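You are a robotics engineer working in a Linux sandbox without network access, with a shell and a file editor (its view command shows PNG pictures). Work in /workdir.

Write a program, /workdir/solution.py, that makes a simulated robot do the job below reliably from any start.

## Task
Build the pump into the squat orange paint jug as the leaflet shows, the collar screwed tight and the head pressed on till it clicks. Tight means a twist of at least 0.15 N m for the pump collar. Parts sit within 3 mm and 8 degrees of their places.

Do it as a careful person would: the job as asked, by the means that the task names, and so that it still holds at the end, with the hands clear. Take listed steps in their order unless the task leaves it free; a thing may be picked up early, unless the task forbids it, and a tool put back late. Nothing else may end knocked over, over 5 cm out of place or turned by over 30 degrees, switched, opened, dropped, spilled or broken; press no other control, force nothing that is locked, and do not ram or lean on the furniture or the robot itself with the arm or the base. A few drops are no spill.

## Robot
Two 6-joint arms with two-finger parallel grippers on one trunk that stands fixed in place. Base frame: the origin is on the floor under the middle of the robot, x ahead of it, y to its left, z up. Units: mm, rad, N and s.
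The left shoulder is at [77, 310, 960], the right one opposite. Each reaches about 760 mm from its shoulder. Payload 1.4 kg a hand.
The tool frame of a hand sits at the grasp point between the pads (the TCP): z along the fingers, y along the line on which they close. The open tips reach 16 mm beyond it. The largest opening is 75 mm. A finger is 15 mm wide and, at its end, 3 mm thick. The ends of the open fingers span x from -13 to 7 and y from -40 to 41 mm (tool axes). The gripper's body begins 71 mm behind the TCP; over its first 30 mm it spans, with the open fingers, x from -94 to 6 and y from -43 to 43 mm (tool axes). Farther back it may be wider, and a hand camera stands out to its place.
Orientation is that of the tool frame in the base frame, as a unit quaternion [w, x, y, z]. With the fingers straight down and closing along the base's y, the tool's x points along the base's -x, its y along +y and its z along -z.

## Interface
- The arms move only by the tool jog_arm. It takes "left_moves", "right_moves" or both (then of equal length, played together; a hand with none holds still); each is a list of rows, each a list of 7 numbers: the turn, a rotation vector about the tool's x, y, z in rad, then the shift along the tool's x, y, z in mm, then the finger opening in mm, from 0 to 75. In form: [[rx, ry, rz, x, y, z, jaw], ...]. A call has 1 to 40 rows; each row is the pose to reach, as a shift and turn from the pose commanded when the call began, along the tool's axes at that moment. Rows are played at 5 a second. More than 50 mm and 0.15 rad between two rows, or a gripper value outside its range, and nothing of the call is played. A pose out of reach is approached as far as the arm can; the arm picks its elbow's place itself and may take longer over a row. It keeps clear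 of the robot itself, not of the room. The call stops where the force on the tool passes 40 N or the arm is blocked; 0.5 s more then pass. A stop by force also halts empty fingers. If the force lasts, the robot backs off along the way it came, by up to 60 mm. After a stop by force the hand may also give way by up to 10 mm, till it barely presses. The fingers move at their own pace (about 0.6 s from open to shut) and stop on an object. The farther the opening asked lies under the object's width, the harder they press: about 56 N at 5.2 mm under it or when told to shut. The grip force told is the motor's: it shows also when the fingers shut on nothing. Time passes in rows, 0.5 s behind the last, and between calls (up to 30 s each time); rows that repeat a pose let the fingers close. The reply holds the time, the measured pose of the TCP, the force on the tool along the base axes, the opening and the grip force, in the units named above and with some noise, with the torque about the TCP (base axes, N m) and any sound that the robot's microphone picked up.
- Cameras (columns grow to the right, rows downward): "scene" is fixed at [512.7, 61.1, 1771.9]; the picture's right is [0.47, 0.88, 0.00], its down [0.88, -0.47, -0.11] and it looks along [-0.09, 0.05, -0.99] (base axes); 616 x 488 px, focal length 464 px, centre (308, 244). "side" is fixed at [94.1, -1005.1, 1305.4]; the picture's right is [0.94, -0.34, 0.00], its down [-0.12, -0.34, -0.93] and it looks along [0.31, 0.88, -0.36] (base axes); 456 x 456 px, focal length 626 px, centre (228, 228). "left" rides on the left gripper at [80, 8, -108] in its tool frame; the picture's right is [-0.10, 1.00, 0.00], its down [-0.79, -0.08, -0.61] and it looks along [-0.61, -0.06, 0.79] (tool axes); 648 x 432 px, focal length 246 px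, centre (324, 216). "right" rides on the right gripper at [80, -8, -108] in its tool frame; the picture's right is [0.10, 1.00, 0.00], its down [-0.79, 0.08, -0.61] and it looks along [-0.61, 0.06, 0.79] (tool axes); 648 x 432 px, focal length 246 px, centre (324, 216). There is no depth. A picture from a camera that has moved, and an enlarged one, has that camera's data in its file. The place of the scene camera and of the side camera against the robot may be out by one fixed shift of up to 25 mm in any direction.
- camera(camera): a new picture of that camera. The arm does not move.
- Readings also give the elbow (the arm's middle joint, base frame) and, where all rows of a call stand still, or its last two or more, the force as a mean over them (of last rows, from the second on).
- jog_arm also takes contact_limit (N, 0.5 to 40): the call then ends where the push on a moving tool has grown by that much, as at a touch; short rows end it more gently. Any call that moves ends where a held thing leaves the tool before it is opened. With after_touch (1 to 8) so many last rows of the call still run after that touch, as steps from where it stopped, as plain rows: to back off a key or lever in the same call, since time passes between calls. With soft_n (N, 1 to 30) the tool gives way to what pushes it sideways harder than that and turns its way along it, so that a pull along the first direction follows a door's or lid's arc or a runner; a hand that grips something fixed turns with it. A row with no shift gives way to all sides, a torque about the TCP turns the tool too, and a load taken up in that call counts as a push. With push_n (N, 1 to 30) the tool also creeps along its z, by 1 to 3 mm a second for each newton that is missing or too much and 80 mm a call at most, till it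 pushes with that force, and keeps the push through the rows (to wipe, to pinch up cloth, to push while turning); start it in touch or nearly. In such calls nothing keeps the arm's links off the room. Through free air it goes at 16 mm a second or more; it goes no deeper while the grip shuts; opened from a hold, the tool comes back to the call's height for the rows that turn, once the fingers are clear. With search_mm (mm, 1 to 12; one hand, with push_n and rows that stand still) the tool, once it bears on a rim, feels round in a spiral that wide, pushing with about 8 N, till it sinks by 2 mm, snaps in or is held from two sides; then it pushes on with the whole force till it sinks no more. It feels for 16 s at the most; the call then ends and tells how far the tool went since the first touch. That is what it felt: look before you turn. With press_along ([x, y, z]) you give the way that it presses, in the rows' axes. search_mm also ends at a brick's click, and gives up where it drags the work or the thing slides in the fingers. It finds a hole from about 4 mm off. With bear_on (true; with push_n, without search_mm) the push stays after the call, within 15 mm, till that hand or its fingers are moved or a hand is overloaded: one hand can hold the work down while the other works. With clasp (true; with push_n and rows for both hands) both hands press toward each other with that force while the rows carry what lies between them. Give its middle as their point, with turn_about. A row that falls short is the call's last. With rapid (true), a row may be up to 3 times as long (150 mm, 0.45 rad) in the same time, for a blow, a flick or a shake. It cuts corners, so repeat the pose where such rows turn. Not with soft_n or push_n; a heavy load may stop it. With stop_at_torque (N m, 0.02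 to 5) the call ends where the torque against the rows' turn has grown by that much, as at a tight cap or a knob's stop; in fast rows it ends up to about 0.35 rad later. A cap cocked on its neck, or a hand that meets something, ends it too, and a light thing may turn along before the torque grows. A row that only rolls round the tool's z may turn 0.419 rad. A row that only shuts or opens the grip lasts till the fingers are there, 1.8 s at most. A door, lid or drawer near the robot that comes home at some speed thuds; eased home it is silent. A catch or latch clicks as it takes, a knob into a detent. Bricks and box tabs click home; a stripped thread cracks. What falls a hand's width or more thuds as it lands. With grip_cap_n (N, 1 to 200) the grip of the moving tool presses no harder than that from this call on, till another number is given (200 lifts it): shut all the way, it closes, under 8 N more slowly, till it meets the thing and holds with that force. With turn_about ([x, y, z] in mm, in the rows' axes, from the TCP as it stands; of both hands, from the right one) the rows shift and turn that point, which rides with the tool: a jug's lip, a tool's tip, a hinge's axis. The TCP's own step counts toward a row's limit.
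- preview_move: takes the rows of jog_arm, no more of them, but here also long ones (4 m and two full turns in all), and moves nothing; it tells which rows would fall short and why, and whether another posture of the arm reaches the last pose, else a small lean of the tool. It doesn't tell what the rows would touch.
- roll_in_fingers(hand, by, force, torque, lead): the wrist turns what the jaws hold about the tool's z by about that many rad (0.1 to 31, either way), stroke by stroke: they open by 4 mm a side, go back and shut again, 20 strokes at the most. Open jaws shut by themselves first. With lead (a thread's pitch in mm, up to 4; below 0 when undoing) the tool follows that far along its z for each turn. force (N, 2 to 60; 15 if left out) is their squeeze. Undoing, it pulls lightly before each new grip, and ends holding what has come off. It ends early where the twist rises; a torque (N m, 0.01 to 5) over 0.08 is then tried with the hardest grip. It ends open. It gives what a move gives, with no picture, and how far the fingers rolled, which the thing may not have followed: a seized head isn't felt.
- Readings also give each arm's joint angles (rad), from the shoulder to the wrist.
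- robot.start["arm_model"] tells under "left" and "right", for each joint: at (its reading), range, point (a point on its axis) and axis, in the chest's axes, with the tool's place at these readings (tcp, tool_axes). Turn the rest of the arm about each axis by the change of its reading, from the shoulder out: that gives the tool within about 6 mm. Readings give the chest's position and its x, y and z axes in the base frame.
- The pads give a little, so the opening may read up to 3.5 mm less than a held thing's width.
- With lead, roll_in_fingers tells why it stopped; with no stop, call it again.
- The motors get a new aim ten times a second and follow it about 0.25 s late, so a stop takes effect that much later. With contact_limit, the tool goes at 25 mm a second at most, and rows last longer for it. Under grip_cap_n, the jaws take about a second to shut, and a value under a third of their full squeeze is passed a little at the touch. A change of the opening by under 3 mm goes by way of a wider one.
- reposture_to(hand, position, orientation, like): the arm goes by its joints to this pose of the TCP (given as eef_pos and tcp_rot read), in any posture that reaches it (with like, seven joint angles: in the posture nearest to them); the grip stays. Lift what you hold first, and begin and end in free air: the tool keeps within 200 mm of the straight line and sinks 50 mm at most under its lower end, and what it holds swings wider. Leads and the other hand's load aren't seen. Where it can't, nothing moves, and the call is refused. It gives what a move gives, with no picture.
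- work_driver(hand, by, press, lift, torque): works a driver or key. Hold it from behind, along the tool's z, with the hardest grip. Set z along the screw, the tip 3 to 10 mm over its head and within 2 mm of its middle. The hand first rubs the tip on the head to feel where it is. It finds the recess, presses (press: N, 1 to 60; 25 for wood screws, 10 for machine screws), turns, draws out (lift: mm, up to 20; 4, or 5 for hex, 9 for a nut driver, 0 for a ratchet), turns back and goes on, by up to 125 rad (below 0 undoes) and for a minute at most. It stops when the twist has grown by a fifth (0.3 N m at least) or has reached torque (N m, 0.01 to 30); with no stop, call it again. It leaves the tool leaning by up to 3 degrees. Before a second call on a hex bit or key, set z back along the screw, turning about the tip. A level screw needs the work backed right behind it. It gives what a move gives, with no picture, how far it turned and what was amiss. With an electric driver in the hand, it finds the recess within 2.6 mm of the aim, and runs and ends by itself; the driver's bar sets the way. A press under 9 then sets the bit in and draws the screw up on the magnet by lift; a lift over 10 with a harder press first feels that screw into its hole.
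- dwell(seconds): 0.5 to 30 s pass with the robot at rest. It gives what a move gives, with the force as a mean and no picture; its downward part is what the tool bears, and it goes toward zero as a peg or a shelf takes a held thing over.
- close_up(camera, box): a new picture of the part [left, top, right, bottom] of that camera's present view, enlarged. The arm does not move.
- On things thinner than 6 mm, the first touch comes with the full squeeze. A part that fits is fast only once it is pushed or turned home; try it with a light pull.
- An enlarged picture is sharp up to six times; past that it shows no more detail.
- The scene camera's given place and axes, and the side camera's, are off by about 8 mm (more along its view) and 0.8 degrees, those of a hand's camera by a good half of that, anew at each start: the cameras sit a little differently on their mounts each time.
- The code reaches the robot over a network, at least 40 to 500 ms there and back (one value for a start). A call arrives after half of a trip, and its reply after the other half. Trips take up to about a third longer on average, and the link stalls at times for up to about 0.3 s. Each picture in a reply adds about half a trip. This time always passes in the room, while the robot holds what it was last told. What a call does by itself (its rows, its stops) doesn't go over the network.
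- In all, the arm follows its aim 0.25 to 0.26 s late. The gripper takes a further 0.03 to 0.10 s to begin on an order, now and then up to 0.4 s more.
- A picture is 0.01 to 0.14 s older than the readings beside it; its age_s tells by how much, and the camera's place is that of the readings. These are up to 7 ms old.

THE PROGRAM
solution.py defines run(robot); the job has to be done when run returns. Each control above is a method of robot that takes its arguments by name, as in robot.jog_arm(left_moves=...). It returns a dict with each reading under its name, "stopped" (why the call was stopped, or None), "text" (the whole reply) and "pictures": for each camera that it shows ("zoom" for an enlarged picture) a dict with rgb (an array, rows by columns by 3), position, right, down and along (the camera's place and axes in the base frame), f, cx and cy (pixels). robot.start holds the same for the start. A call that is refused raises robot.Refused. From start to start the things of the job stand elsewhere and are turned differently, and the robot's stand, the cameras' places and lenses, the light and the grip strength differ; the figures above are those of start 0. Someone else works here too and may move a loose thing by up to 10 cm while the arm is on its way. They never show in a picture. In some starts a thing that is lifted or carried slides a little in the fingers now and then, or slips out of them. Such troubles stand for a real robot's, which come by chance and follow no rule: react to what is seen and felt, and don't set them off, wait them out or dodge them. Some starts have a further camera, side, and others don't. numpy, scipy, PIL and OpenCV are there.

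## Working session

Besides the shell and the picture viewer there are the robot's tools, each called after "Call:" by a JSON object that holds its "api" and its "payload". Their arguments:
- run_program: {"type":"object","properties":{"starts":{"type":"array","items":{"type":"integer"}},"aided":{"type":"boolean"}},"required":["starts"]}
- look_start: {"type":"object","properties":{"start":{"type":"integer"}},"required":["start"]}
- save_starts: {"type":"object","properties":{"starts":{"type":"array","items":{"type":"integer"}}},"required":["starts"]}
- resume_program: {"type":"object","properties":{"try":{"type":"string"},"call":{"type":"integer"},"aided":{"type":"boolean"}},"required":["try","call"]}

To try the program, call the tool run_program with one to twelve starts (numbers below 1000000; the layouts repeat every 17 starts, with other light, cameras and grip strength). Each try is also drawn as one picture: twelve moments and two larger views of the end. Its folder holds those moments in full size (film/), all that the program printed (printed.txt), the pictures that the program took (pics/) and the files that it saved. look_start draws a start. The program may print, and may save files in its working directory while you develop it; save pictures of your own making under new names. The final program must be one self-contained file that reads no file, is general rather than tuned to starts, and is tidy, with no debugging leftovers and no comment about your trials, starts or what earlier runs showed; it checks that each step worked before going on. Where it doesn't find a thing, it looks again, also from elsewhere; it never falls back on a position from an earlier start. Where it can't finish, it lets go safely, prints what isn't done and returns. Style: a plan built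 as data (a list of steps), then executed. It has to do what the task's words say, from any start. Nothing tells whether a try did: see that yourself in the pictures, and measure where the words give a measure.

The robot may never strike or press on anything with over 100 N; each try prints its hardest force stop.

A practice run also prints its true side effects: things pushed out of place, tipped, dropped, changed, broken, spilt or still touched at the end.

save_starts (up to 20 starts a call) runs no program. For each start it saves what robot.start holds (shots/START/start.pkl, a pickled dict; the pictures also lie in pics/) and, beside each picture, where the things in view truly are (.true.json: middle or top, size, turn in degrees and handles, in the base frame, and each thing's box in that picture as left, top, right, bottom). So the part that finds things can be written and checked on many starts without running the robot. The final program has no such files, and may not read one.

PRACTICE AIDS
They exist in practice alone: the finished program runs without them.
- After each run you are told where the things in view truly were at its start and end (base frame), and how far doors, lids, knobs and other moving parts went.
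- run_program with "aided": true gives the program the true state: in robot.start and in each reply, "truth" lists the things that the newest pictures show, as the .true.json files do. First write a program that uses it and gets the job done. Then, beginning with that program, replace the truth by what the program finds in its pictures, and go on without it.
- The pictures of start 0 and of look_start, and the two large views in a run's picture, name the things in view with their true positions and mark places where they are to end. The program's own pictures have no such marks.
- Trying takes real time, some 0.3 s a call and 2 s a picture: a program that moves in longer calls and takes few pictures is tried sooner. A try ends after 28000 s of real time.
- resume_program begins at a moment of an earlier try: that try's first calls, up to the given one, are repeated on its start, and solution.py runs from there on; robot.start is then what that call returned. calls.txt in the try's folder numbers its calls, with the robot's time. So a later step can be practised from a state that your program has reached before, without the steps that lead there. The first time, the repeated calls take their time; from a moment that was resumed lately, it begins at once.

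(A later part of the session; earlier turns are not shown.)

```bash
cd /workdir && cat src/a_geom.py src/b_parts.py
```

```text
from contextlib import suppress
from dataclasses import dataclass

import cv2
import numpy as np
from scipy.spatial import ConvexHull
from scipy.spatial.distance import cdist
from scipy.spatial.transform import Rotation

UP = np.array([0.0, 0.0, 1.0])


# ---------------------------------------------------------------- rigid motions

def rot(vector):
    return cv2.Rodrigues(np.asarray(vector, float).reshape(3, 1))[0]


def rotvec(matrix):
    return Rotation.from_matrix(matrix[:3, :3]).as_rotvec()


def pose(position=(0, 0, 0), turn=None):
    T = np.eye(4)
    T[:3, 3] = position
    if turn is not None:
        T[:3, :3] = turn
    return T


def upright(x, y, z, yaw=0.0):
    return pose((x, y, z), rot(UP * yaw))


def inv(T):
    return pose(-T[:3, :3].T @ T[:3, 3], T[:3, :3].T)


def apply(T, points):
    return np.asarray(points, float) @ T[:3, :3].T + T[:3, 3]


def squared(axes):
    """The rotation nearest to a set of rounded axes."""
    u, _, v = np.linalg.svd(axes)
    return u @ v


def nudge(twist):
    return pose(twist[:3], rot(twist[3:]))


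def twist_of(T):
    return np.r_[T[:3, 3], rotvec(T)]


def unit(v):
    v = np.asarray(v, float)
    return v / np.maximum(np.linalg.norm(v, axis=-1, keepdims=True), 1e-12)


def yaw_of(T):
    return np.arctan2(T[1, 0], T[0, 0])


def wrap(angle):
    return (angle + np.pi) % (2 * np.pi) - np.pi


def tilt_of(T):
    return np.arccos(np.clip(T[2, 2], -1, 1))


def strides(poses):
    """The distances and the angles between one pose and the next."""
    turns = Rotation.from_matrix(poses[:-1, :3, :3].swapaxes(1, 2) @ poses[1:, :3, :3]).magnitude()
    return np.linalg.norm(np.diff(poses[:, :3, 3], axis=0), axis=1), turns


def swing(a, b):
    """The shortest turn that takes direction a to direction b."""
    axis = np.cross(a, b) + [1e-11, 0, 0]
    return rot(unit(axis) * np.arctan2(np.linalg.norm(axis), np.dot(a, b)))


# ---------------------------------------------------------------- shapes

class Lathe:
    """A solid of revolution about z. The profile runs counter-clockwise in (r, z); a third entry marks a crease."""

    def __init__(self, profile, at=None, drawn=True):
        self.T = np.eye(4) if at is None else at
        self.rz = np.array([p[:2] for p in profile], float)
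        self.creases = [i for i, p in enumerate(profile) if len(p) > 2]
        self.drawn = drawn
        step = unit(np.diff(self.rz, axis=0))
        self.normals = np.c_[step[:, 1], -step[:, 0]]
        low, high = self.rz[:, 1].min(), self.rz[:, 1].max()
        self.centre = apply(self.T, (0, 0, (low + high) / 2))
        self.reach = np.hypot(self.rz[:, 0].max(), (high - low) / 2)

    def outline(self, eye, spacing):
        """Points on the creases and limbs as seen from eye, with their tangents and outward normals."""
        e = apply(inv(self.T), eye)
        found = []
        for i in self.creases:
            r, z = self.rz[i]
            n = unit(self.normals[max(i - 1, 0)] + self.normals[min(i, len(self.normals) - 1)])
            a = np.linspace(0, 2 * np.pi, int(np.clip(2 * np.pi * r / spacing, 12, 160)), endpoint=False)
            out = np.c_[np.cos(a), np.sin(a), 0 * a]
            found.append((r * out + z * UP, np.cross(UP, out), n[0] * out + n[1] * UP))
        away, bearing = np.hypot(e[0], e[1]), np.arctan2(e[1], e[0])
        for (p, q), n in zip(zip(self.rz, self.rz[1:]), self.normals):
            if n[0] < 0.05:
                continue
            cosine = (p[0] + (p[1] - e[2]) * n[1] / n[0]) / max(away, 1e-6)
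            count = int(np.linalg.norm(q - p) / spacing + 0.6)
            if abs(cosine) > 0.98 or count < 1:
                continue
            rz = p + (q - p) * ((np.arange(count) + 0.5) / count)[:, None]
            for a in bearing + np.arccos(cosine) * np.array([1, -1]):
                out = np.array([np.cos(a), np.sin(a), 0])
                ones = np.ones((count, 1))
                found.append((rz[:, :1] * out + rz[:, 1:] * UP, ones * (n[0] * UP - n[1] * out),
                              ones * (n[0] * out + n[1] * UP)))
        if not found:
            return np.zeros((3, 0, 3))
        points, tangents, normals = (np.concatenate(x) for x in zip(*found))
        return apply(self.T, points), tangents @ self.T[:3, :3].T, normals @ self.T[:3, :3].T

    def hides(self, eye, points):
        """Whether the solid lies between the eye and each point."""
        back = inv(self.T)
        e = apply(back, eye)
        d = apply(back, points) - e
        (r0, z0), (r1, z1) = self.rz[:-1].T, self.rz[1:].T
        z1 = np.where(np.abs(z1 - z0) < 1e-3, z0 + 1e-3, z1)
        slope = (r1 - r0) / (z1 - z0)
        u, v = r0 + slope * (e[2] - z0), slope * d[:, 2:]
        a = (d[:, :2] ** 2).sum(1)[:, None] - v * v
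        b = (d[:, :2] @ e[:2])[:, None] - u * v
        c = e[:2] @ e[:2] - u * u
        disc = b * b - a * c
        root, a = np.sqrt(np.maximum(disc, 0)), np.where(np.abs(a) < 1e-9, 1e-9, a)
        hit = np.zeros(len(d), bool)
        for t in ((-b - root) / a, (-b + root) / a):
            s = (e[2] + t * d[:, 2:] - z0) / (z1 - z0)
            hit |= ((disc > 0) & (t > 0) & (t < 1) & (s >= 0) & (s <= 1)).any(1)
        return hit

    def skin(self):
        rz = np.concatenate([np.linspace(p, q, int(np.linalg.norm(q - p) / 15) + 1, endpoint=False)
                             for p, q in zip(self.rz, self.rz[1:])])
        a = np.arange(8) * np.pi / 4
        return apply(self.T, np.concatenate([np.c_[r * np.cos(a), r * np.sin(a), 0 * a + z] for r, z in rz if r > 1]))

    def gap(self, points):
        """Distance of each point from the solid with its holes filled."""
        local = apply(inv(self.T), points)
        rz = np.stack([np.hypot(local[..., 0], local[..., 1]), local[..., 2]], -1)
        low, high = np.minimum(self.rz[:-1], self.rz[1:]), np.maximum(self.rz[:-1], self.rz[1:])
        gaps = np.full(rz.shape[:-1], np.inf)
        for (_, z0), (r, z1) in zip(low, high):
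            out, over = rz[..., 0] - r, np.maximum(z0 - rz[..., 1], rz[..., 1] - z1)
            gaps = np.minimum(gaps, np.hypot(out.clip(0), over.clip(0)) + np.maximum(out, over).clip(None, 0))
        return gaps


class Coil(Lathe):
    """A spring about z whose wire ends toward -y and has the listed heights at the listed turns. From afar, a cylinder."""

    def __init__(self, radius, wire, turns, heights):
        outer, top = radius + wire, heights[-1] + wire
        super().__init__([(0, 0), (outer - 0.2, 0, True), (outer - 0.2, top - 0.6, True), (0, top - 0.6)])
        self.radius, self.wire, self.turns, self.heights = radius, wire, turns, heights
        self.core = rod(UP * 2 * wire, UP * (top - 2 * wire), radius - wire)

    def wire_at(self, turns):
        out = np.c_[np.sin(2 * np.pi * turns), -np.cos(2 * np.pi * turns), 0 * turns]
        return self.radius * out + np.interp(turns, self.turns, self.heights)[:, None] * UP, out

    def outline(self, eye, spacing):
        """The two end turns, a few points on the turns between them, and the tips of the turns at the limbs."""
        if spacing > 2 * self.wire:
            return super().outline(eye, spacing)
        step, count, found = spacing / (2 * np.pi * self.radius), self.turns[-1], []
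        end, body = np.arange(0, 1, step), np.arange(1, count - 1, 8 * step)
        for turns, side in ((np.r_[end, body], -1), (np.r_[body, count - 1 + end], 1)):
            wire = self.wire_at(turns)[0]
            tangents = unit(self.wire_at(turns + 1e-3)[0] - wire)
            normals = unit(np.cross(tangents, eye - wire))
            normals *= side * np.sign(normals[:, 2:])
            found.append((wire + self.wire * normals, tangents, normals))
        aside = np.arccos(min(self.radius / np.hypot(eye[0], eye[1]), 1))
        limbs = (np.arctan2(eye[0], -eye[1]) + np.array([aside, -aside])) / (2 * np.pi) % 1
        wire, out = self.wire_at((limbs[:, None] + np.arange(count)).ravel())
        found += [(wire + self.wire * (0.85 * out + rise * UP), 0 * out + UP, out) for rise in (-0.36, -0.12, 0.12, 0.36)]
        return tuple(np.concatenate(x) for x in zip(*found))

    def hides(self, eye, points):
        return self.core.hides(eye, points)


class Hull:
    """A convex solid, of which the listed straight edges are looked for."""

    def __init__(self, corners, edges=()):
        corners = np.array(corners, float)
        self.planes = np.unique(ConvexHull(corners).equations.round(6), axis=0)
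        self.edges = np.array(edges, float).reshape(-1, 2, 3)
        self.drawn = len(edges) > 0
        self.centre = corners.mean(0)
        self.reach = np.linalg.norm(corners - self.centre, axis=1).max()

    def outline(self, eye, spacing):
        found = []
        for p, q in self.edges:
            count = int(np.clip(np.linalg.norm(q - p) / spacing, 1, 80))
            gaps = self.planes @ np.r_[(p + q) / 2, 1]
            normal = unit(self.planes[gaps > gaps.max() - 0.3, :3].sum(0))
            ones = np.ones((count, 1))
            found.append((p + (q - p) * ((np.arange(count) + 0.5) / count)[:, None], ones * unit(q - p), ones * normal))
        return tuple(np.concatenate(x) for x in zip(*found))

    def hides(self, eye, points):
        start = self.planes @ np.r_[eye, 1]
        rate = (points - eye) @ self.planes[:, :3].T
        rate = np.where(np.abs(rate) < 1e-9, 1e-9, rate)
        t = -start / rate
        enter = np.where(rate < 0, t, 0).max(1)
        leave = np.where(rate > 0, t, 1).min(1)
        return enter < leave

    def gap(self, points):
        return (points @ self.planes[:, :3].T + self.planes[:, 3]).max(-1)


def box(xs, ys, zs, rims=()):
    """A box; its rim is looked for at each of the heights in rims."""
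    round_it = [(xs[0], ys[0]), (xs[1], ys[0]), (xs[1], ys[1]), (xs[0], ys[1])]
    edges = [((*round_it[i - 1], z), (*round_it[i], z)) for z in rims for i in range(4)]
    return Hull([(*xy, z) for xy in round_it for z in zs], edges)


def rod(start, end, radius, drawn=True):
    way = np.subtract(end, start)
    length = np.linalg.norm(way)
    return Lathe([(0, 0), (radius, 0), (radius, length), (0, length)], pose(start, swing(UP, unit(way))), drawn)


class Ball:
    def __init__(self, centre, radius):
        self.centre, self.reach, self.drawn = np.array(centre, float), radius, True

    def outline(self, eye, spacing):
        to_eye = eye - self.centre
        rise = self.reach / np.linalg.norm(to_eye)
        a = np.linspace(0, 2 * np.pi, int(np.clip(2 * np.pi * self.reach / spacing, 12, 160)), endpoint=False)
        axes = swing(UP, unit(to_eye))
        normals = np.c_[np.c_[np.cos(a), np.sin(a)] * np.sqrt(1 - rise ** 2), 0 * a + rise] @ axes.T
        return self.centre + self.reach * normals, unit(np.cross(axes[:, 2], normals)), normals

    def hides(self, eye, points):
        return passes_within(eye, points, self.centre, self.reach)

    def skin(self):
        return self.centre + self.reach * np.r_[np.eye(3), -np.eye(3)]

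    def gap(self, points):
        return np.linalg.norm(points - self.centre, axis=-1) - self.reach


class Label:
    """A rectangle wrapped on an upright cylinder, with its middle toward -y."""

    def __init__(self, radius, half_angle, low, high):
        self.radius, self.half_angle, self.low, self.high = radius, half_angle, low, high
        self.centre, self.reach, self.drawn = UP * (low + high) / 2, radius + high - low, True

    def outline(self, eye, spacing):
        arc = np.linspace(-1, 1, int(np.clip(self.radius * self.half_angle / spacing, 6, 60))) * self.half_angle
        side = np.linspace(self.low + 2, self.high - 2, int(np.clip((self.high - self.low) / spacing, 4, 40)))
        a = np.r_[arc, arc, 0 * side + arc[0], 0 * side + arc[-1]]
        z = np.r_[0 * arc + self.low, 0 * arc + self.high, side, side]
        out = np.c_[np.sin(a), -np.cos(a), 0 * a]
        points = self.radius * out + z[:, None] * UP
        tangents = np.where((np.arange(len(a)) < 2 * len(arc))[:, None], np.cross(UP, out), UP)
        facing = (unit(eye - points) * out).sum(1) > 0.25
        return points[facing], tangents[facing], out[facing]

    def hides(self, eye, points):
        return np.zeros(len(points), bool)

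    def gap(self, points):
        return np.full(points.shape[:-1], np.inf)


def passes_within(eye, points, centre, radius):
    d = points - eye
    t = np.clip(d @ (centre - eye) / (d * d).sum(1), 0, 1)
    return np.linalg.norm(eye + t[:, None] * d - centre, axis=1) < radius
# ---------------------------------------------------------------- the things of the job and the hands (mm)

EDGE = True
TABLE = 740.0
NECK_TOP = 134.4
LABEL_HALF = np.radians(66)


def slab(half_x, half_y, height):
    return [box((-half_x, half_x), (-half_y, half_y), (0, height - 0.6), rims=(0,)),
            box((0.3 - half_x, half_x - 0.3), (0.3 - half_y, half_y - 0.3), (1, height - 0.3), rims=(height - 0.3,))]


SHAPES = {
    "jug": [Lathe([(0, 0), (45, 0), (49.4, 0.7, EDGE), (52.35, 7.3), (52.35, 80.6), (51.5, 88), (47.7, 95.1),
                   (40.4, 100.9), (29, 109), (19, 116.3), (19, NECK_TOP, EDGE), (15.65, NECK_TOP, EDGE),
                   (14.4, 133.2, EDGE), (14.4, 100), (0, 100)])],
    "label": [Label(52.5, LABEL_HALF, 13.6, 66)],
    "barrel": [Lathe([(0, 0), (3.6, 0, EDGE), (4.45, 1), (4.45, 54.5), (5.4, 54.5, EDGE), (13.5, 68.8, EDGE),
                      (13.5, 122.1), (18.5, 122.1, EDGE), (18.5, 125.1, EDGE), (13.5, 125.1), (13.5, 137.2, EDGE),
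                      (11.7, 137.2, EDGE), (10.4, 136, EDGE), (10.4, 80), (0, 80)])],
    "ball": [Ball((0, 0, 7), 7)],
    "spring": [Coil(8.6, 0.82, (0, 1, 10, 11), (0.8, 2.3, 31.7, 33.2))],
    "piston": [Lathe([(0, 0), (9, 0, EDGE), (9.93, 1.15), (9.93, 13.9, EDGE), (5.94, 16), (5.94, 69.1),
                      (4.95, 70.2, EDGE), (0, 70.2)])],
    "collar": [Lathe([(0, 0), (24.1, 0, EDGE), (24.1, 18.6, EDGE), (17.5, 18.6), (17.5, 32.1, EDGE),
                      (6.7, 32.1, EDGE), (6.7, 10), (0, 10)])],
    "ring": [Lathe([(0, 0), (11.4, 0, EDGE), (11.4, 13, EDGE), (7.1, 13, EDGE), (6.6, 1), (0, 1)])],
    "head": [Lathe([(0, 0), (9.35, 0, EDGE), (9.35, 10.9), (13.9, 12.8, EDGE), (16.5, 25, EDGE), (13.9, 27.9, EDGE),
                    (0, 27.9)]),
             rod((0, -17, 19), (0, -57, 19), 3.95), rod((0, -61, 19), (0, -64.4, 7), 3.95)],
    "board": slab(75, 60, 11.9) + [
        Lathe([(0, 12), (17.8, 12, EDGE), (17.8, 95.3, EDGE), (14.7, 95.3, EDGE), (14.7, 13), (0, 13)], pose((-35, 25, 0))),
        Lathe([(0, 12), (13.3, 12), (13.3, 25.7), (10.9, 25.7, EDGE), (10.9, 13), (0, 13)], pose((-35, -30, 0))),
        rod((40, -30, 12), (40, -30, 15), 7, drawn=False)],
    "block": slab(45, 35, 11.7) + [rod((-20, 0, 11), (-20, 0, 22), 5, drawn=False),
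                                   rod((22, 0, 11), (22, 0, 36), 8, drawn=False)],
}

# Where the parts stand on their holders, and their play there (mm and degrees).
HOLDERS = {
    "barrel": ("board", upright(-35, 25, 12), [0.5, 0.5, 0.2, 0.8, 0.8, 0]),
    "piston": ("board", upright(-35, -30, 12), [0.5, 0.5, 0.2, 0.8, 0.8, 0]),
    "spring": ("board", upright(40, 25, 12), [0.5, 0.5, 0.2, 0.8, 0.8, 0]),
    "ball": ("board", upright(40, -30, 14), [0.5, 0.5, 0.3, 0, 0, 0]),
    "head": ("block", upright(-20, 0, 22.15, np.pi / 2), [0.4, 0.4, 0.3, 1, 1, 2]),
}

PAD = np.array([0.5, 0.0, 10.0])
FINGER = ((16, -5.7, 0.1, 3.0), (-10.6, -27.3, 0.5, 7.6), (-50.3, -67.4, 4.2, 24.0), (-64, -94, 4.2, 24.6))
PALM = [box((-94, 6), (-45, 45), (-101, -64)), rod((-43, 0, -101), (-43, 0, -250), 34, drawn=False)]


def finger(sign):
    """One finger with its pad at y = 0. FINGER lists its sections as z, back edge, inner face and outer face."""
    solids = []
    for k, sections in enumerate(zip(FINGER, FINGER[1:])):
        corners = [(x, sign * y, z) for z, back, inner, outer in sections for x in (back, 6.5) for y in (inner, outer)]
        edges = [(corners[3], corners[7]), (corners[0], corners[4]), (corners[2], corners[3]), (corners[2], corners[0])]
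        solids.append(Hull(corners, edges[:(4, 2, 0)[k]]))
    return solids


def camera_mount(sign):
    along = unit([-0.609, -0.0595 * sign, 0.7909])
    down = unit(np.cross(along, [-0.0973 * sign, 0.9953, 0]))
    return pose((80, 8 * sign, -107.7), np.c_[np.cross(down, along), down, along])


def hand_spheres(opening):
    """Rows of x, y, z and radius that cover a hand, with more room to spare the farther they lie from the tips."""
    rows = [(x, y, -84, 28) for x in (-78, -44, -10) for y in (-32, 0, 32)]
    rows += [(-43, 0, z, 55) for z in (-135, -185, -235)] + [(86, 0, -116, 25), (55, 0, -128, 18), (25, 0, -135, 18)]
    levels = np.array(FINGER[::-1])
    for z in (14.5, 9, 2, -6, -15, -25, -37, -50):
        back, inner, outer = (np.interp(z, levels[:, 0], levels[:, k]) for k in (1, 2, 3))
        radius = (outer - inner) / 2
        rows += [(x, sign * (opening / 2 + inner + radius), z, radius + (14.5 - z) * 0.08)
                 for x in np.linspace(back + radius, 6.5 - radius, 4) for sign in (1, -1)]
    return np.array(rows, float)


def leaning(yaw, lean):
    """The tool's axes with the fingers closing level and pointing down and toward yaw."""
    return rot(UP * yaw) @ rot([0, -lean, 0]) @ np.diag([-1.0, 1.0, -1.0])
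```

```bash
cd /workdir && cat src/c_sight.py src/d_arm.py
```

```text
# ---------------------------------------------------------------- what is believed about the room

SWELL = 0.15


class Frame:
    """A rigid thing or a camera, placed against its parent."""

    def __init__(self, name, parent, T, solids=()):
        self.name, self.parent, self.T, self.solids = name, parent, T, list(solids)
        self.slot = None
        self.shown = True

    def world(self):
        return self.T if self.parent is None else self.parent.world() @ self.T

    def chain(self):
        return [self] + ([] if self.parent is None else self.parent.chain())

    def present(self):
        return all(link.shown for link in self.chain())

    def point(self, z=0.0):
        return apply(self.world(), UP * z)


class View:
    """A picture together with the frame of the camera that took it."""

    def __init__(self, camera, picture):
        self.camera = camera
        self.rgb = np.asarray(picture["rgb"], np.float32)
        self.f = picture["f"]
        self.centre = np.array([picture["cx"], picture["cy"]]) - 0.5
        self.size = np.array(self.rgb.shape[1::-1])
        self.smooth = cv2.GaussianBlur(self.rgb, (0, 0), 0.8)
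        self.maps = {}

    def project(self, points):
        local = apply(inv(self.camera.world()), points)
        return self.f * local[..., :2] / np.maximum(local[..., 2:], 1.0) + self.centre, local[..., 2]

    def ray(self, pixel):
        return self.camera.world()[:3, :3] @ np.r_[(np.asarray(pixel) - self.centre) / self.f, 1.0]

    def on_level(self, pixel, z):
        eye, way = self.camera.point(), self.ray(pixel)
        return eye + way * (z - eye[2]) / min(way[2], -1e-3)

    def inside(self, pixels, margin=3):
        return ((pixels > margin) & (pixels < self.size - 1 - margin)).all(-1)

    def edge_map(self, cell):
        """Evidence for an edge in each cell of so many pixels, for eight directions of its normal."""
        if cell not in self.maps:
            smoothing = 1.0 + cell / 5
            image = cv2.GaussianBlur(self.rgb, (0, 0), smoothing)
            gx, gy = (cv2.Scharr(image, -1, dx, 1 - dx, scale=1 / 32) for dx in (1, 0))
            xx, xy, yy = (cv2.transform(a * b, np.ones((1, 3))) for a, b in ((gx, gx), (gx, gy), (gy, gy)))
            power, norm = (xx + yy) / (xx + yy + (5.0 / smoothing) ** 2), np.sqrt((xx - yy) ** 2 + 4 * xy * xy) + 1e-6
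            cosine, sine, layers = (xx - yy) / (2 * norm), xy / norm, []
            for angle in np.arange(8, dtype=np.float32) * np.float32(np.pi / 4):
                layer = power * np.square(np.square(0.5 + cosine * np.cos(angle) + sine * np.sin(angle)))
                layer = cv2.resize(layer, tuple(-(-self.size // cell)), interpolation=cv2.INTER_AREA)
                layers.append(cv2.GaussianBlur(layer, (0, 0), 1.2))
            self.maps[cell] = np.array(layers) - 0.7 * np.mean(layers, 0)
        return self.maps[cell]

    def edges_near(self, pixels, normals, span):
        """Offsets and strengths of the best few edges along each normal."""
        steps = np.arange(-span - 1, span + 1.01, 0.5 if span < 8 else 1.0)
        along = np.c_[-normals[:, 1], normals[:, 0]]
        profile = 0
        for side in (-1.5, 0.0, 1.5):
            at = ((pixels + side * along)[:, None] + steps[None, :, None] * normals[:, None]).astype(np.float32)
            profile = profile + cv2.remap(self.smooth, at[..., 0], at[..., 1], cv2.INTER_CUBIC,
                                          borderMode=cv2.BORDER_REPLICATE) / 3
        pitch = steps[1] - steps[0]
        slope = np.linalg.norm(np.gradient(profile, pitch, axis=1), axis=2)
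        before, here, after = slope[:, :-2], slope[:, 1:-1], slope[:, 2:]
        peaks = np.where((here >= before) & (here > after), here, 0)
        offsets = steps[1:-1] + pitch * 0.5 * (before - after) / np.minimum(before - 2 * here + after, -1e-6)
        best = np.argsort(-peaks, axis=1)[:, :4]
        strength = np.take_along_axis(peaks, best, 1)
        return np.where(strength > 0, np.take_along_axis(offsets, best, 1), 0), strength


class Belief:
    """All frames with their joint uncertainty; pictures refine it by matching the outlines of the known shapes."""

    def __init__(self):
        self.frames = []
        self.cover = np.zeros((0, 0))
        self.random = np.random.default_rng(0)

    def add(self, name, parent, T, solids=(), sigma=None):
        frame = Frame(name, parent, T, solids)
        self.frames.append(frame)
        if sigma is not None:
            frame.slot = slice(len(self.cover), len(self.cover) + 6)
            self.cover = np.pad(self.cover, (0, 6))
            self.loosen(frame, sigma)
        return frame

    def loosen(self, frame, sigma, about=None):
        """sigma: three shifts in mm and three turns in degrees, of the frame or of a pose given in it."""
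        root = np.diag(np.array(sigma) * [1, 1, 1, *[np.pi / 180] * 3] + 1e-6)
        if about is not None:
            root = np.kron(np.eye(2), about[:3, :3]) @ root
            root[:3] += np.cross(about[:3, 3], root[3:].T).T
        self.cover[frame.slot, frame.slot] += root @ root.T

    def carry(self, frame, matrix):
        self.cover[frame.slot, :] = matrix @ self.cover[frame.slot, :]
        self.cover[:, frame.slot] = self.cover[:, frame.slot] @ matrix.T

    def copy(self):
        return [(frame.T, frame.parent, frame.shown) for frame in self.frames], self.cover.copy()

    def restore(self, copy):
        for frame, state in zip(self.frames, copy[0]):
            frame.T, frame.parent, frame.shown = state
        self.cover = copy[1].copy()

    def place(self, frame, parent, T, sigma, about=None):
        frame.parent, frame.T, frame.shown = parent, T, True
        self.cover[frame.slot, :] = self.cover[:, frame.slot] = 0
        self.loosen(frame, sigma, about)

    def shift(self, delta):
        for frame in self.frames:
            if frame.slot is not None:
                frame.T = frame.T @ nudge(delta[frame.slot])

    def rates(self, frame, points, ways):
        """How far points that ride on the frame move along the given ways, for a change of each unknown."""
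        J = np.zeros((len(points), len(self.cover)))
        for link in frame.chain():
            if link.slot is not None:
                W = link.world()
                J[:, link.slot] = np.c_[ways @ W[:3, :3], np.cross(points - W[:3, 3], ways) @ W[:3, :3]]
        return J

    def tie(self, frame, camera, sigma):
        """Takes in that the camera sees the frame's origin in the believed direction, within sigma mm."""
        points = np.tile(frame.point(), (2, 1))
        across = swing(UP, unit(frame.point() - camera.point())).T[:2]
        J = self.rates(frame, points, across) - self.rates(camera, points, across)
        self.cover = self.cover - self.cover @ J.T @ np.linalg.solve(J @ self.cover @ J.T + sigma ** 2 * np.eye(2), J @ self.cover)

    def in_sight(self, view, points):
        """Which of the points lie in the picture with nothing known in front of them."""
        pixels, depth = view.project(points)
        keep = view.inside(pixels) & (depth > 15)
        for frame in self.frames:
            if not frame.solids or not frame.present():
                continue
            back = inv(frame.world())
            eye, local = apply(back, view.camera.point()), apply(back, points)
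            for solid in frame.solids:
                near = keep & passes_within(eye, local, solid.centre, solid.reach)
                if near.any():
                    keep[near] = ~solid.hides(eye, local[near])
        return keep

    def outline(self, view, frames, gap=4.0):
        """The visible outline samples of the frames in a view."""
        eye = view.camera.point()
        found = []
        for index, frame in enumerate(frames):
            W = frame.world()
            for solid in frame.solids:
                pixel, depth = view.project(apply(W, solid.centre))
                if not solid.drawn or depth < 15:
                    continue
                if not view.inside(pixel, -2.5 * solid.reach * view.f / depth):
                    continue
                spacing = max(gap * depth / view.f, 0.4)
                points, tangents, normals = solid.outline(apply(inv(W), eye), spacing)
                ones = np.ones(len(points))
                found.append((apply(W, points), tangents @ W[:3, :3].T, normals @ W[:3, :3].T,
                              index * ones.astype(int), spacing * ones))
        if not found:
            return None
        points, tangents, normals, owner, spacing = (np.concatenate(x) for x in zip(*found))
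        pixels, depth = view.project(points)
        keep = self.in_sight(view, points + 0.2 * normals)
        if keep.sum() < 3:
            return None
        across = unit(view.project(points + 0.05 * tangents)[0] - pixels)[:, ::-1] * [1, -1]
        outward = ((view.project(points + 0.05 * normals)[0] - pixels) * across).sum(1) / 0.05
        samples = dict(points=points, pixels=pixels, normals=across, outward=outward, owner=owner, spacing=spacing,
                       scale=view.f / depth)
        return {key: value[keep] for key, value in samples.items()}

    def pixel_rates(self, view, frames, samples, directions):
        """How far each sample moves along a direction of the picture, for a change of each unknown."""
        W = view.camera.world()
        slant = (samples["pixels"] - view.centre) / view.f
        ways = (np.c_[directions, -(directions * slant).sum(1)] * samples["scale"][:, None]) @ W[:3, :3].T
        J = -self.rates(view.camera, samples["points"], ways)
        for index in np.unique(samples["owner"]):
            mine = samples["owner"] == index
            J[mine] += self.rates(frames[index], samples["points"][mine], ways[mine])
        return J

    def seek(self, view, frames):
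        """A wide random search for the change of the unknowns that lays the outlines on the picture's edges."""
        samples = self.outline(view, frames, 5.0)
        if samples is None:
            return np.zeros(len(self.cover))
        crowd = np.bincount(samples["owner"])[samples["owner"]]
        pick = self.random.random(len(crowd)) < 260 * crowd ** -0.5 / (crowd ** -0.5).sum()
        samples = {key: value[pick] for key, value in samples.items()}
        count = pick.sum()
        J = np.concatenate([self.pixel_rates(view, frames, samples, np.tile(d, (count, 1))) for d in np.eye(2)])
        root = np.linalg.cholesky(self.cover + 1e-10 * np.eye(len(self.cover)))
        _, sizes, basis = np.linalg.svd(J @ root / np.sqrt(count), full_matrices=False)
        basis, sizes = basis[sizes > 0.7], sizes[sizes > 0.7]
        if len(sizes) == 0 or sizes[0] < 1.5:
            return np.zeros(len(self.cover))
        moves = (J @ root @ basis.T).astype(np.float32)
        layer = np.round(np.arctan2(samples["normals"][:, 1], samples["normals"][:, 0]) * 8 / np.pi).astype(int) % 8
        home = samples["pixels"].T.ravel().astype(np.float32)

        def merit(guesses, cell):
            at = np.rint(home + guesses.astype(np.float32) @ moves.T).astype(np.int32)
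            u, v = np.clip(at[:, :count], 0, view.size[0] - 1), np.clip(at[:, count:], 0, view.size[1] - 1)
            seen = (u == at[:, :count]) & (v == at[:, count:])
            met = view.edge_map(cell)[layer, v // cell, u // cell] * seen
            return met.mean(1) * (1.5 + 1.25 * cell) - 0.006 * (guesses ** 2).sum(1)

        guesses = self.random.normal(size=(5000, len(sizes))) * np.clip(sizes / 8, 0.3, 1.2)
        guesses[0] = 0
        for cell, kept in ((4, 150), (4, 80), (2, 60), (2, 40), (2, 30), (1, 20), (1, 10), (1, 5)):
            order = np.argsort(-merit(guesses, cell))
            best = guesses[order[:kept]]
            jumps = self.random.normal(size=(1500, len(sizes))) * np.minimum(1.25 * cell / sizes, 0.6)
            jumps *= self.random.random(jumps.shape) < max(0.35, 2 / len(sizes))
            guesses = np.concatenate([best, best[self.random.integers(kept, size=len(jumps))] + jumps])
        return root @ basis.T @ best[0]

    def match(self, view, frames, width):
        """Linear equations that pull the outlines onto the edges within about width pixels of them."""
        samples = self.outline(view, frames)
        if samples is None:
            return None
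        samples["J"] = self.pixel_rates(view, frames, samples, samples["normals"])
        samples["offsets"], strength = view.edges_near(samples["pixels"], samples["normals"], np.ceil(2.5 * width + 1))
        samples["trust"] = strength ** 2 / (strength ** 2 + 3.0 ** 2) * (strength / strength.max(1)[:, None].clip(1e-3)) ** 0.5
        samples["noise"] = 0.6 ** 2 + (0.12 * samples["scale"]) ** 2 * np.maximum(8 / samples["spacing"], 1)
        return samples

    @staticmethod
    def weigh(samples, moved, width):
        width = np.maximum(width, 0.12 * samples["scale"])[:, None]
        odds = samples["trust"] * np.exp(-0.5 * ((samples["offsets"] - moved[:, None]) / width) ** 2)
        total = odds.sum(1)
        return (odds * samples["offsets"]).sum(1) / (total + 1e-9), total / (total + 0.25)

    def refine(self, view, frames, start):
        """Takes in a view. Returns for each frame its count of visible samples and the share that met an edge.

        Light and shade make things look a little stouter or slimmer, so each outline may also swell as a whole.
        """
        size = len(self.cover)
        root = np.linalg.cholesky(self.cover + 1e-10 * np.eye(size))
        self.shift(start)
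        done = np.linalg.solve(root, start)
        for width in (3.0, 2.0, 1.4, 1.0):
            samples = self.match(view, frames, width)
            if samples is None:
                return {frame: (0, 0.0) for frame in frames}
            mine = samples["owner"][:, None] == np.arange(len(frames))
            A = np.c_[samples["J"] @ root, mine * SWELL * samples["outward"][:, None]]
            step = np.zeros(A.shape[1])
            for _ in range(4):
                target, met = self.weigh(samples, A @ step, width)
                weighted = A.T * met / samples["noise"]
                stiffness = np.eye(len(step)) + weighted @ A
                step = np.linalg.solve(stiffness, weighted @ target - np.pad(done, (0, len(frames))))
            self.shift(root @ step[:size])
            done += step[:size]
        cover = root @ np.linalg.inv(stiffness)[:size, :size] @ root.T
        self.cover = (cover + cover.T) / 2
        return {frame: (own.sum(), met @ own / (0.8 * max(own.sum(), 1))) for frame, own in zip(frames, mine.T)}
# ---------------------------------------------------------------- an arm

class Friction:
    """How far the joints come to rest behind their aims, learned on the way.

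    The unknowns are a centre and a half width for each joint, and the shift and turn by which the commanded pose
    differs from the program's account of it.
    """

    JUMP = np.array([2.3, 7.0, 5.0, 6.5, 3.5, 3.5]) / 1000
    HALF = np.array([2.2, 13.0, 5.0, 7.0, 5.0, 5.0]) / 1000

    def __init__(self):
        self.mean = np.r_[np.zeros(6), self.HALF, np.zeros(6)]
        self.cover = np.diag(np.r_[0.5 * self.JUMP, 0.5 * self.JUMP, np.zeros(6)] ** 2)
        self.stuck = np.zeros(6)
        self.origin = np.zeros(3)

    def restart(self, origin, shift, turn):
        self.origin, self.mean[12:], self.cover[12:, :], self.cover[:, 12:] = origin, 0, 0, 0
        self.cover[12:, 12:] = np.diag(np.repeat([shift, turn], 3) ** 2)

    def rates(self, way, kinematics):
        T, J, _ = kinematics
        lever = np.eye(6)
        lever[:3, 3:] = np.cross(T[:3, 3] - self.origin, np.eye(3))
        return np.c_[np.eye(6), np.diag(way), np.linalg.solve(J, lever)]

    def lead(self, way, kinematics):
        return self.rates(way, kinematics) @ self.mean

    def drift(self, travel):
        """Friction and sag change with the posture."""
        keep = np.r_[np.full(12, np.exp(-0.4 * travel - 0.004)), np.ones(6)]
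        usual = np.r_[np.zeros(6), self.HALF, self.mean[12:]]
        self.mean = usual + keep * (self.mean - usual)
        fresh = np.r_[0.5 * self.JUMP, 0.4 * self.JUMP, np.zeros(6)] ** 2 * (1 - keep ** 2)
        self.cover = self.cover * np.outer(keep, keep) + np.diag(fresh + np.r_[[0] * 12, [0.1 * travel] * 3, [0] * 3])

    def learn(self, way, lead, kinematics):
        """way is zero for the joints that did not slide."""
        rates = self.rates(way, kinematics)[way != 0]
        miss = lead[way != 0] - rates @ self.mean
        spread = rates @ self.cover @ rates.T + np.diag((0.35 * self.JUMP[way != 0]) ** 2)
        spread += np.diag(np.maximum(miss ** 2 / 6 - np.diag(spread), 0))
        gain = self.cover @ rates.T @ np.linalg.inv(spread)
        self.mean = self.mean + gain @ miss
        self.cover = self.cover - gain @ spread @ gain.T


class Arm:
    """Kinematics, the believed error of the readings, and moves that lead each joint by its friction."""

    JOINTS = [0, 1, 3, 4, 5, 6]
    OFFSETS = 0.025
    STIFFNESS = np.array([80.0, 80.0, 80.0, 10.0, 10.0, 10.0])
    EASY = np.array([0.0, 0.6, 1.3, 0.7, np.pi / 2, 0.0])

    def __init__(self, robot, side, belief):
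        self.side, self.sign, self.belief = side, 1 if side == "left" else -1, belief
        model = robot.start["arm_model"][side]
        chest = pose(robot.start["chest position"], squared(np.transpose(robot.start["chest axes"])))
        self.zero, self.range = np.array(model["at"])[self.JOINTS], np.array(model["range"])[self.JOINTS]
        self.points = apply(chest, np.array(model["point"])[self.JOINTS])
        self.axes = unit(np.array(model["axis"])[self.JOINTS]) @ chest[:3, :3].T
        self.home = chest @ pose(model["tcp"], squared(np.transpose(model["tool_axes"])))
        self.screws = np.zeros((6, 4, 4))
        for screw, axis, point in zip(self.screws, self.axes, self.points):
            screw[:3, :3], screw[:3, 3] = np.cross(np.eye(3), axis), np.cross(point, axis)
        self.friction = Friction()
        self.jaw = 75.0
        self.held, self.hold_width = None, 0.0
        self.read = belief.add(side + " reading", None, np.eye(4))
        self.tool = belief.add(side + " hand", self.read, np.eye(4), PALM, [0] * 6)
        self.camera = belief.add(side, self.tool, camera_mount(self.sign), sigma=[2.5, 2.5, 5.5, 0.35, 0.35, 0.35])
        self.fingers = [belief.add(side + " finger", self.tool, np.eye(4), finger(sign)) for sign in (1, -1)]
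        self.q = None
        self.take(robot.start)
        self.doubt(np.full(6, self.OFFSETS))
        self.aim = self.q
        self.friction.restart(self.read.point(), 1.5, 0.007)

    def kinematics(self, q):
        """The tool's pose, its shift and turn with each joint (base axes) and the joints' places, for any postures."""
        angles = np.asarray(q) - self.zero
        T = np.broadcast_to(np.eye(4), angles.shape[:-1] + (4, 4))
        axes, points = [], []
        for k, screw in enumerate(self.screws):
            axes.append(T[..., :3, :3] @ self.axes[k])
            points.append(T[..., :3, :3] @ self.points[k] + T[..., :3, 3])
            angle = angles[..., k, None, None]
            T = T @ (np.eye(4) + np.sin(angle) * screw + (1 - np.cos(angle)) * screw @ screw)
        T = T @ self.home
        axes, points = np.stack(axes, -2), np.stack(points, -2)
        return T, np.concatenate([np.cross(axes, T[..., None, :3, 3] - points), axes], -1).swapaxes(-1, -2), points

    def forward(self, q):
        return self.kinematics(q)[0]

    def solve(self, poses, seed=None):
        """Postures for many poses, and how far each keeps from the joints' limits (below zero: out of reach)."""
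        poses = np.reshape(poses, (-1, 4, 4))
        q = np.tile(self.EASY if seed is None else seed, (len(poses), 1))
        if seed is None:
            q[:, 0] = self.bearing(poses[:, :3, 3]) * self.axes[0, 2]
        scale = np.array([1, 1, 1, 200, 200, 200])
        for _ in range(25):
            T, J, _ = self.kinematics(q)
            turn = Rotation.from_matrix(poses[:, :3, :3] @ T[:, :3, :3].swapaxes(1, 2)).as_rotvec()
            miss, J = np.c_[poses[:, :3, 3] - T[:, :3, 3], turn] * scale, J * scale[:, None]
            if np.abs(miss).max() < 0.002:
                break
            step = np.linalg.solve(J.swapaxes(1, 2) @ J + 20 * np.eye(6), J.swapaxes(1, 2) @ miss[..., None])[..., 0]
            q = q + step / np.maximum(np.abs(step).max(1, keepdims=True) / 0.4, 1)
            q = np.clip(q, self.range[:, 0] - 0.2, self.range[:, 1] + 0.2)
        margin = np.minimum(q - self.range[:, 0], self.range[:, 1] - q) - [0, 0, 0.3, 0, 0.15, 0]
        return q, np.where(np.abs(miss).max(1) < 0.3, margin.min(1), -1.0)

    def bearing(self, points):
        away = np.asarray(points) - self.points[0]
        return np.arctan2(away[..., 1], away[..., 0])

    def own_rates(self, q):
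        """How the tool shifts and turns with each joint, along its own axes."""
        T, J, _ = self.kinematics(q)
        return np.kron(np.eye(2), T[:3, :3].T) @ J

    def doubt(self, joint_sigmas):
        rates = self.own_rates(self.q) * joint_sigmas
        self.belief.cover[self.tool.slot, self.tool.slot] += rates @ rates.T

    def posture(self):
        """The posture that the arm is believed truly to have."""
        return self.solve(self.tool.world(), self.q)[0][0]

    def offsets(self):
        return self.posture() - self.q

    def spheres(self, postures, opening=None):
        """Centres, for each posture, and radii of spheres that cover the arm, its hand and its load."""
        hand = hand_spheres(max(self.width, self.jaw) if opening is None else opening)
        if self.held is not None:
            skin = apply(self.held.T, np.concatenate([solid.skin() for solid in self.held.solids]))
            hand = np.r_[hand, np.c_[skin, np.ones(len(skin))]]
        tools, _, joints = self.kinematics(np.reshape(postures, (-1, 6)))
        links = np.concatenate([np.linspace(joints[:, k], joints[:, k + 1], 6, axis=1) for k in (1, 2)], 1)
        centres = hand[:, :3] @ tools[:, :3, :3].swapaxes(1, 2) + tools[:, None, :3, 3]
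        return np.concatenate([centres, links], 1), np.r_[hand[:, 3], np.full(links.shape[1], 60.0)]

    def take(self, reply):
        """Takes in new readings. The hand's error is carried along as an error of the joints."""
        before = self.q
        w, x, y, z = reply[self.side + "_tcp_rot"]
        self.read.T = pose(reply[self.side + "_eef_pos"], Rotation.from_quat([x, y, z, w]).as_matrix())
        self.angles = np.array(reply[self.side + "_joint angles"])[self.JOINTS]
        self.q = self.solve(self.read.T, self.angles)[0][0]
        self.width = reply[self.side + "_gripper_width"]
        self.force = np.array(reply[self.side + "_contact_force"])
        self.torque = np.array(reply[self.side + "_torque"])
        for frame, sign in zip(self.fingers, (1, -1)):
            frame.T = pose((0, sign * self.width / 2, 0))
        if before is not None:
            was = self.own_rates(before)
            blame = was.T @ np.linalg.inv(was @ was.T + np.diag(np.repeat([1.5, 0.003], 3) / self.OFFSETS) ** 2)
            change = np.eye(6) + (self.own_rates(self.q) - was) @ blame
            self.tool.T = nudge(change @ twist_of(self.tool.T))
            self.belief.carry(self.tool, change)
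            travel = np.abs(self.q - before)
            self.doubt(np.minimum(0.5 * travel, 0.002) + 0.01 * np.minimum(travel + travel[1:4].max(), 1.2))

    def paced(self, aims):
        """The aims, with more between them where a step would be too long for a row."""
        aims = np.r_[[self.aim], aims]
        shifts, turns = strides(self.forward(aims))
        counts = np.maximum(shifts / 42, turns / 0.125).astype(int) + 1
        return np.concatenate([np.linspace(a, b, count + 1)[1:] for a, b, count in zip(aims, aims[1:], counts)])

    def rows(self, aims):
        """Rows for jog_arm that lead the commanded pose through the given joint aims."""
        steps = inv(self.forward(self.aim)) @ self.forward(np.asarray(aims))
        return [[*map(float, rotvec(T)), *map(float, T[:3, 3]), float(self.jaw)] for T in steps]

    def learn(self, way):
        """Learns from where the joints that slid came to rest, and mends the account of the commanded pose."""
        friction = self.friction
        friction.learn(way, self.aim - self.q, self.kinematics(self.q))
        error = pose(friction.origin) @ nudge(-friction.mean[12:]) @ pose(-friction.origin)
        self.aim = self.solve(error @ self.forward(self.aim), self.aim)[0][0]
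        friction.mean[12:] = 0

    def limited(self, aims):
        return np.clip(aims, self.range[:, 0] + 0.005, self.range[:, 1] - 0.005)

    def led(self, posture, way):
        """The aim that leaves the joints at a posture when they slide the given way."""
        return posture + self.friction.lead(way, self.kinematics(posture))

    def point_rates(self, q, point):
        """How a point of the hand shifts, and the hand turns, with each joint (base axes)."""
        T, J, _ = self.kinematics(q)
        return np.r_[J[:3] + np.cross(J[3:].T, T[:3, :3] @ point).T, J[3:]]

    def strain(self, q, point, push, twist=0.0):
        """How far the aims must lie beyond the joints for a push (N) down at a point and a twist (N m) about it."""
        return self.point_rates(q, point).T @ [0, 0, -push / 1000, 0, 0, twist] / self.STIFFNESS

    def aims_along(self, postures):
        """Joint aims that bring the readings through the postures, and the way each joint slides at the end."""
        steps = np.diff(np.r_[[self.q], postures], axis=0)
        aims, way = [], np.zeros(6)
        for k, posture in enumerate(postures):
            ahead = steps[k:k + 4].sum(0)
            way = np.where(np.abs(ahead) > 0.25 * Friction.JUMP, np.sign(ahead), way)
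            if k == 0:
                aims.append(self.led(self.q, 0.8 * way))
            aims.append(self.led(posture, way))
        run = (np.abs(steps) * np.cumprod((steps * way > 0)[::-1], axis=0)[::-1]).sum(0)
        return self.limited(aims), way * (run > Friction.JUMP)

    def best_slip(self, miss, point, tolerances):
        """Joints move in jumps. Returns the joint steps that are likely to leave the least of a small miss."""
        J, miss = self.point_rates(self.q, point) / tolerances[:, None], miss / tolerances
        best = (np.inf, None)
        for used in (np.arange(1, 64)[:, None] >> np.arange(6)) % 2:
            A = J * used
            step = np.linalg.solve(A.T @ A + 1e2 * np.eye(6), A.T @ miss)
            step = np.sign(step) * np.maximum(np.abs(step), Friction.JUMP) * used
            cost = ((miss - J @ step) ** 2).sum() + ((0.4 * Friction.JUMP * A) ** 2).sum()
            if cost < best[0]:
                best = (cost, step)
        return best[1]
```

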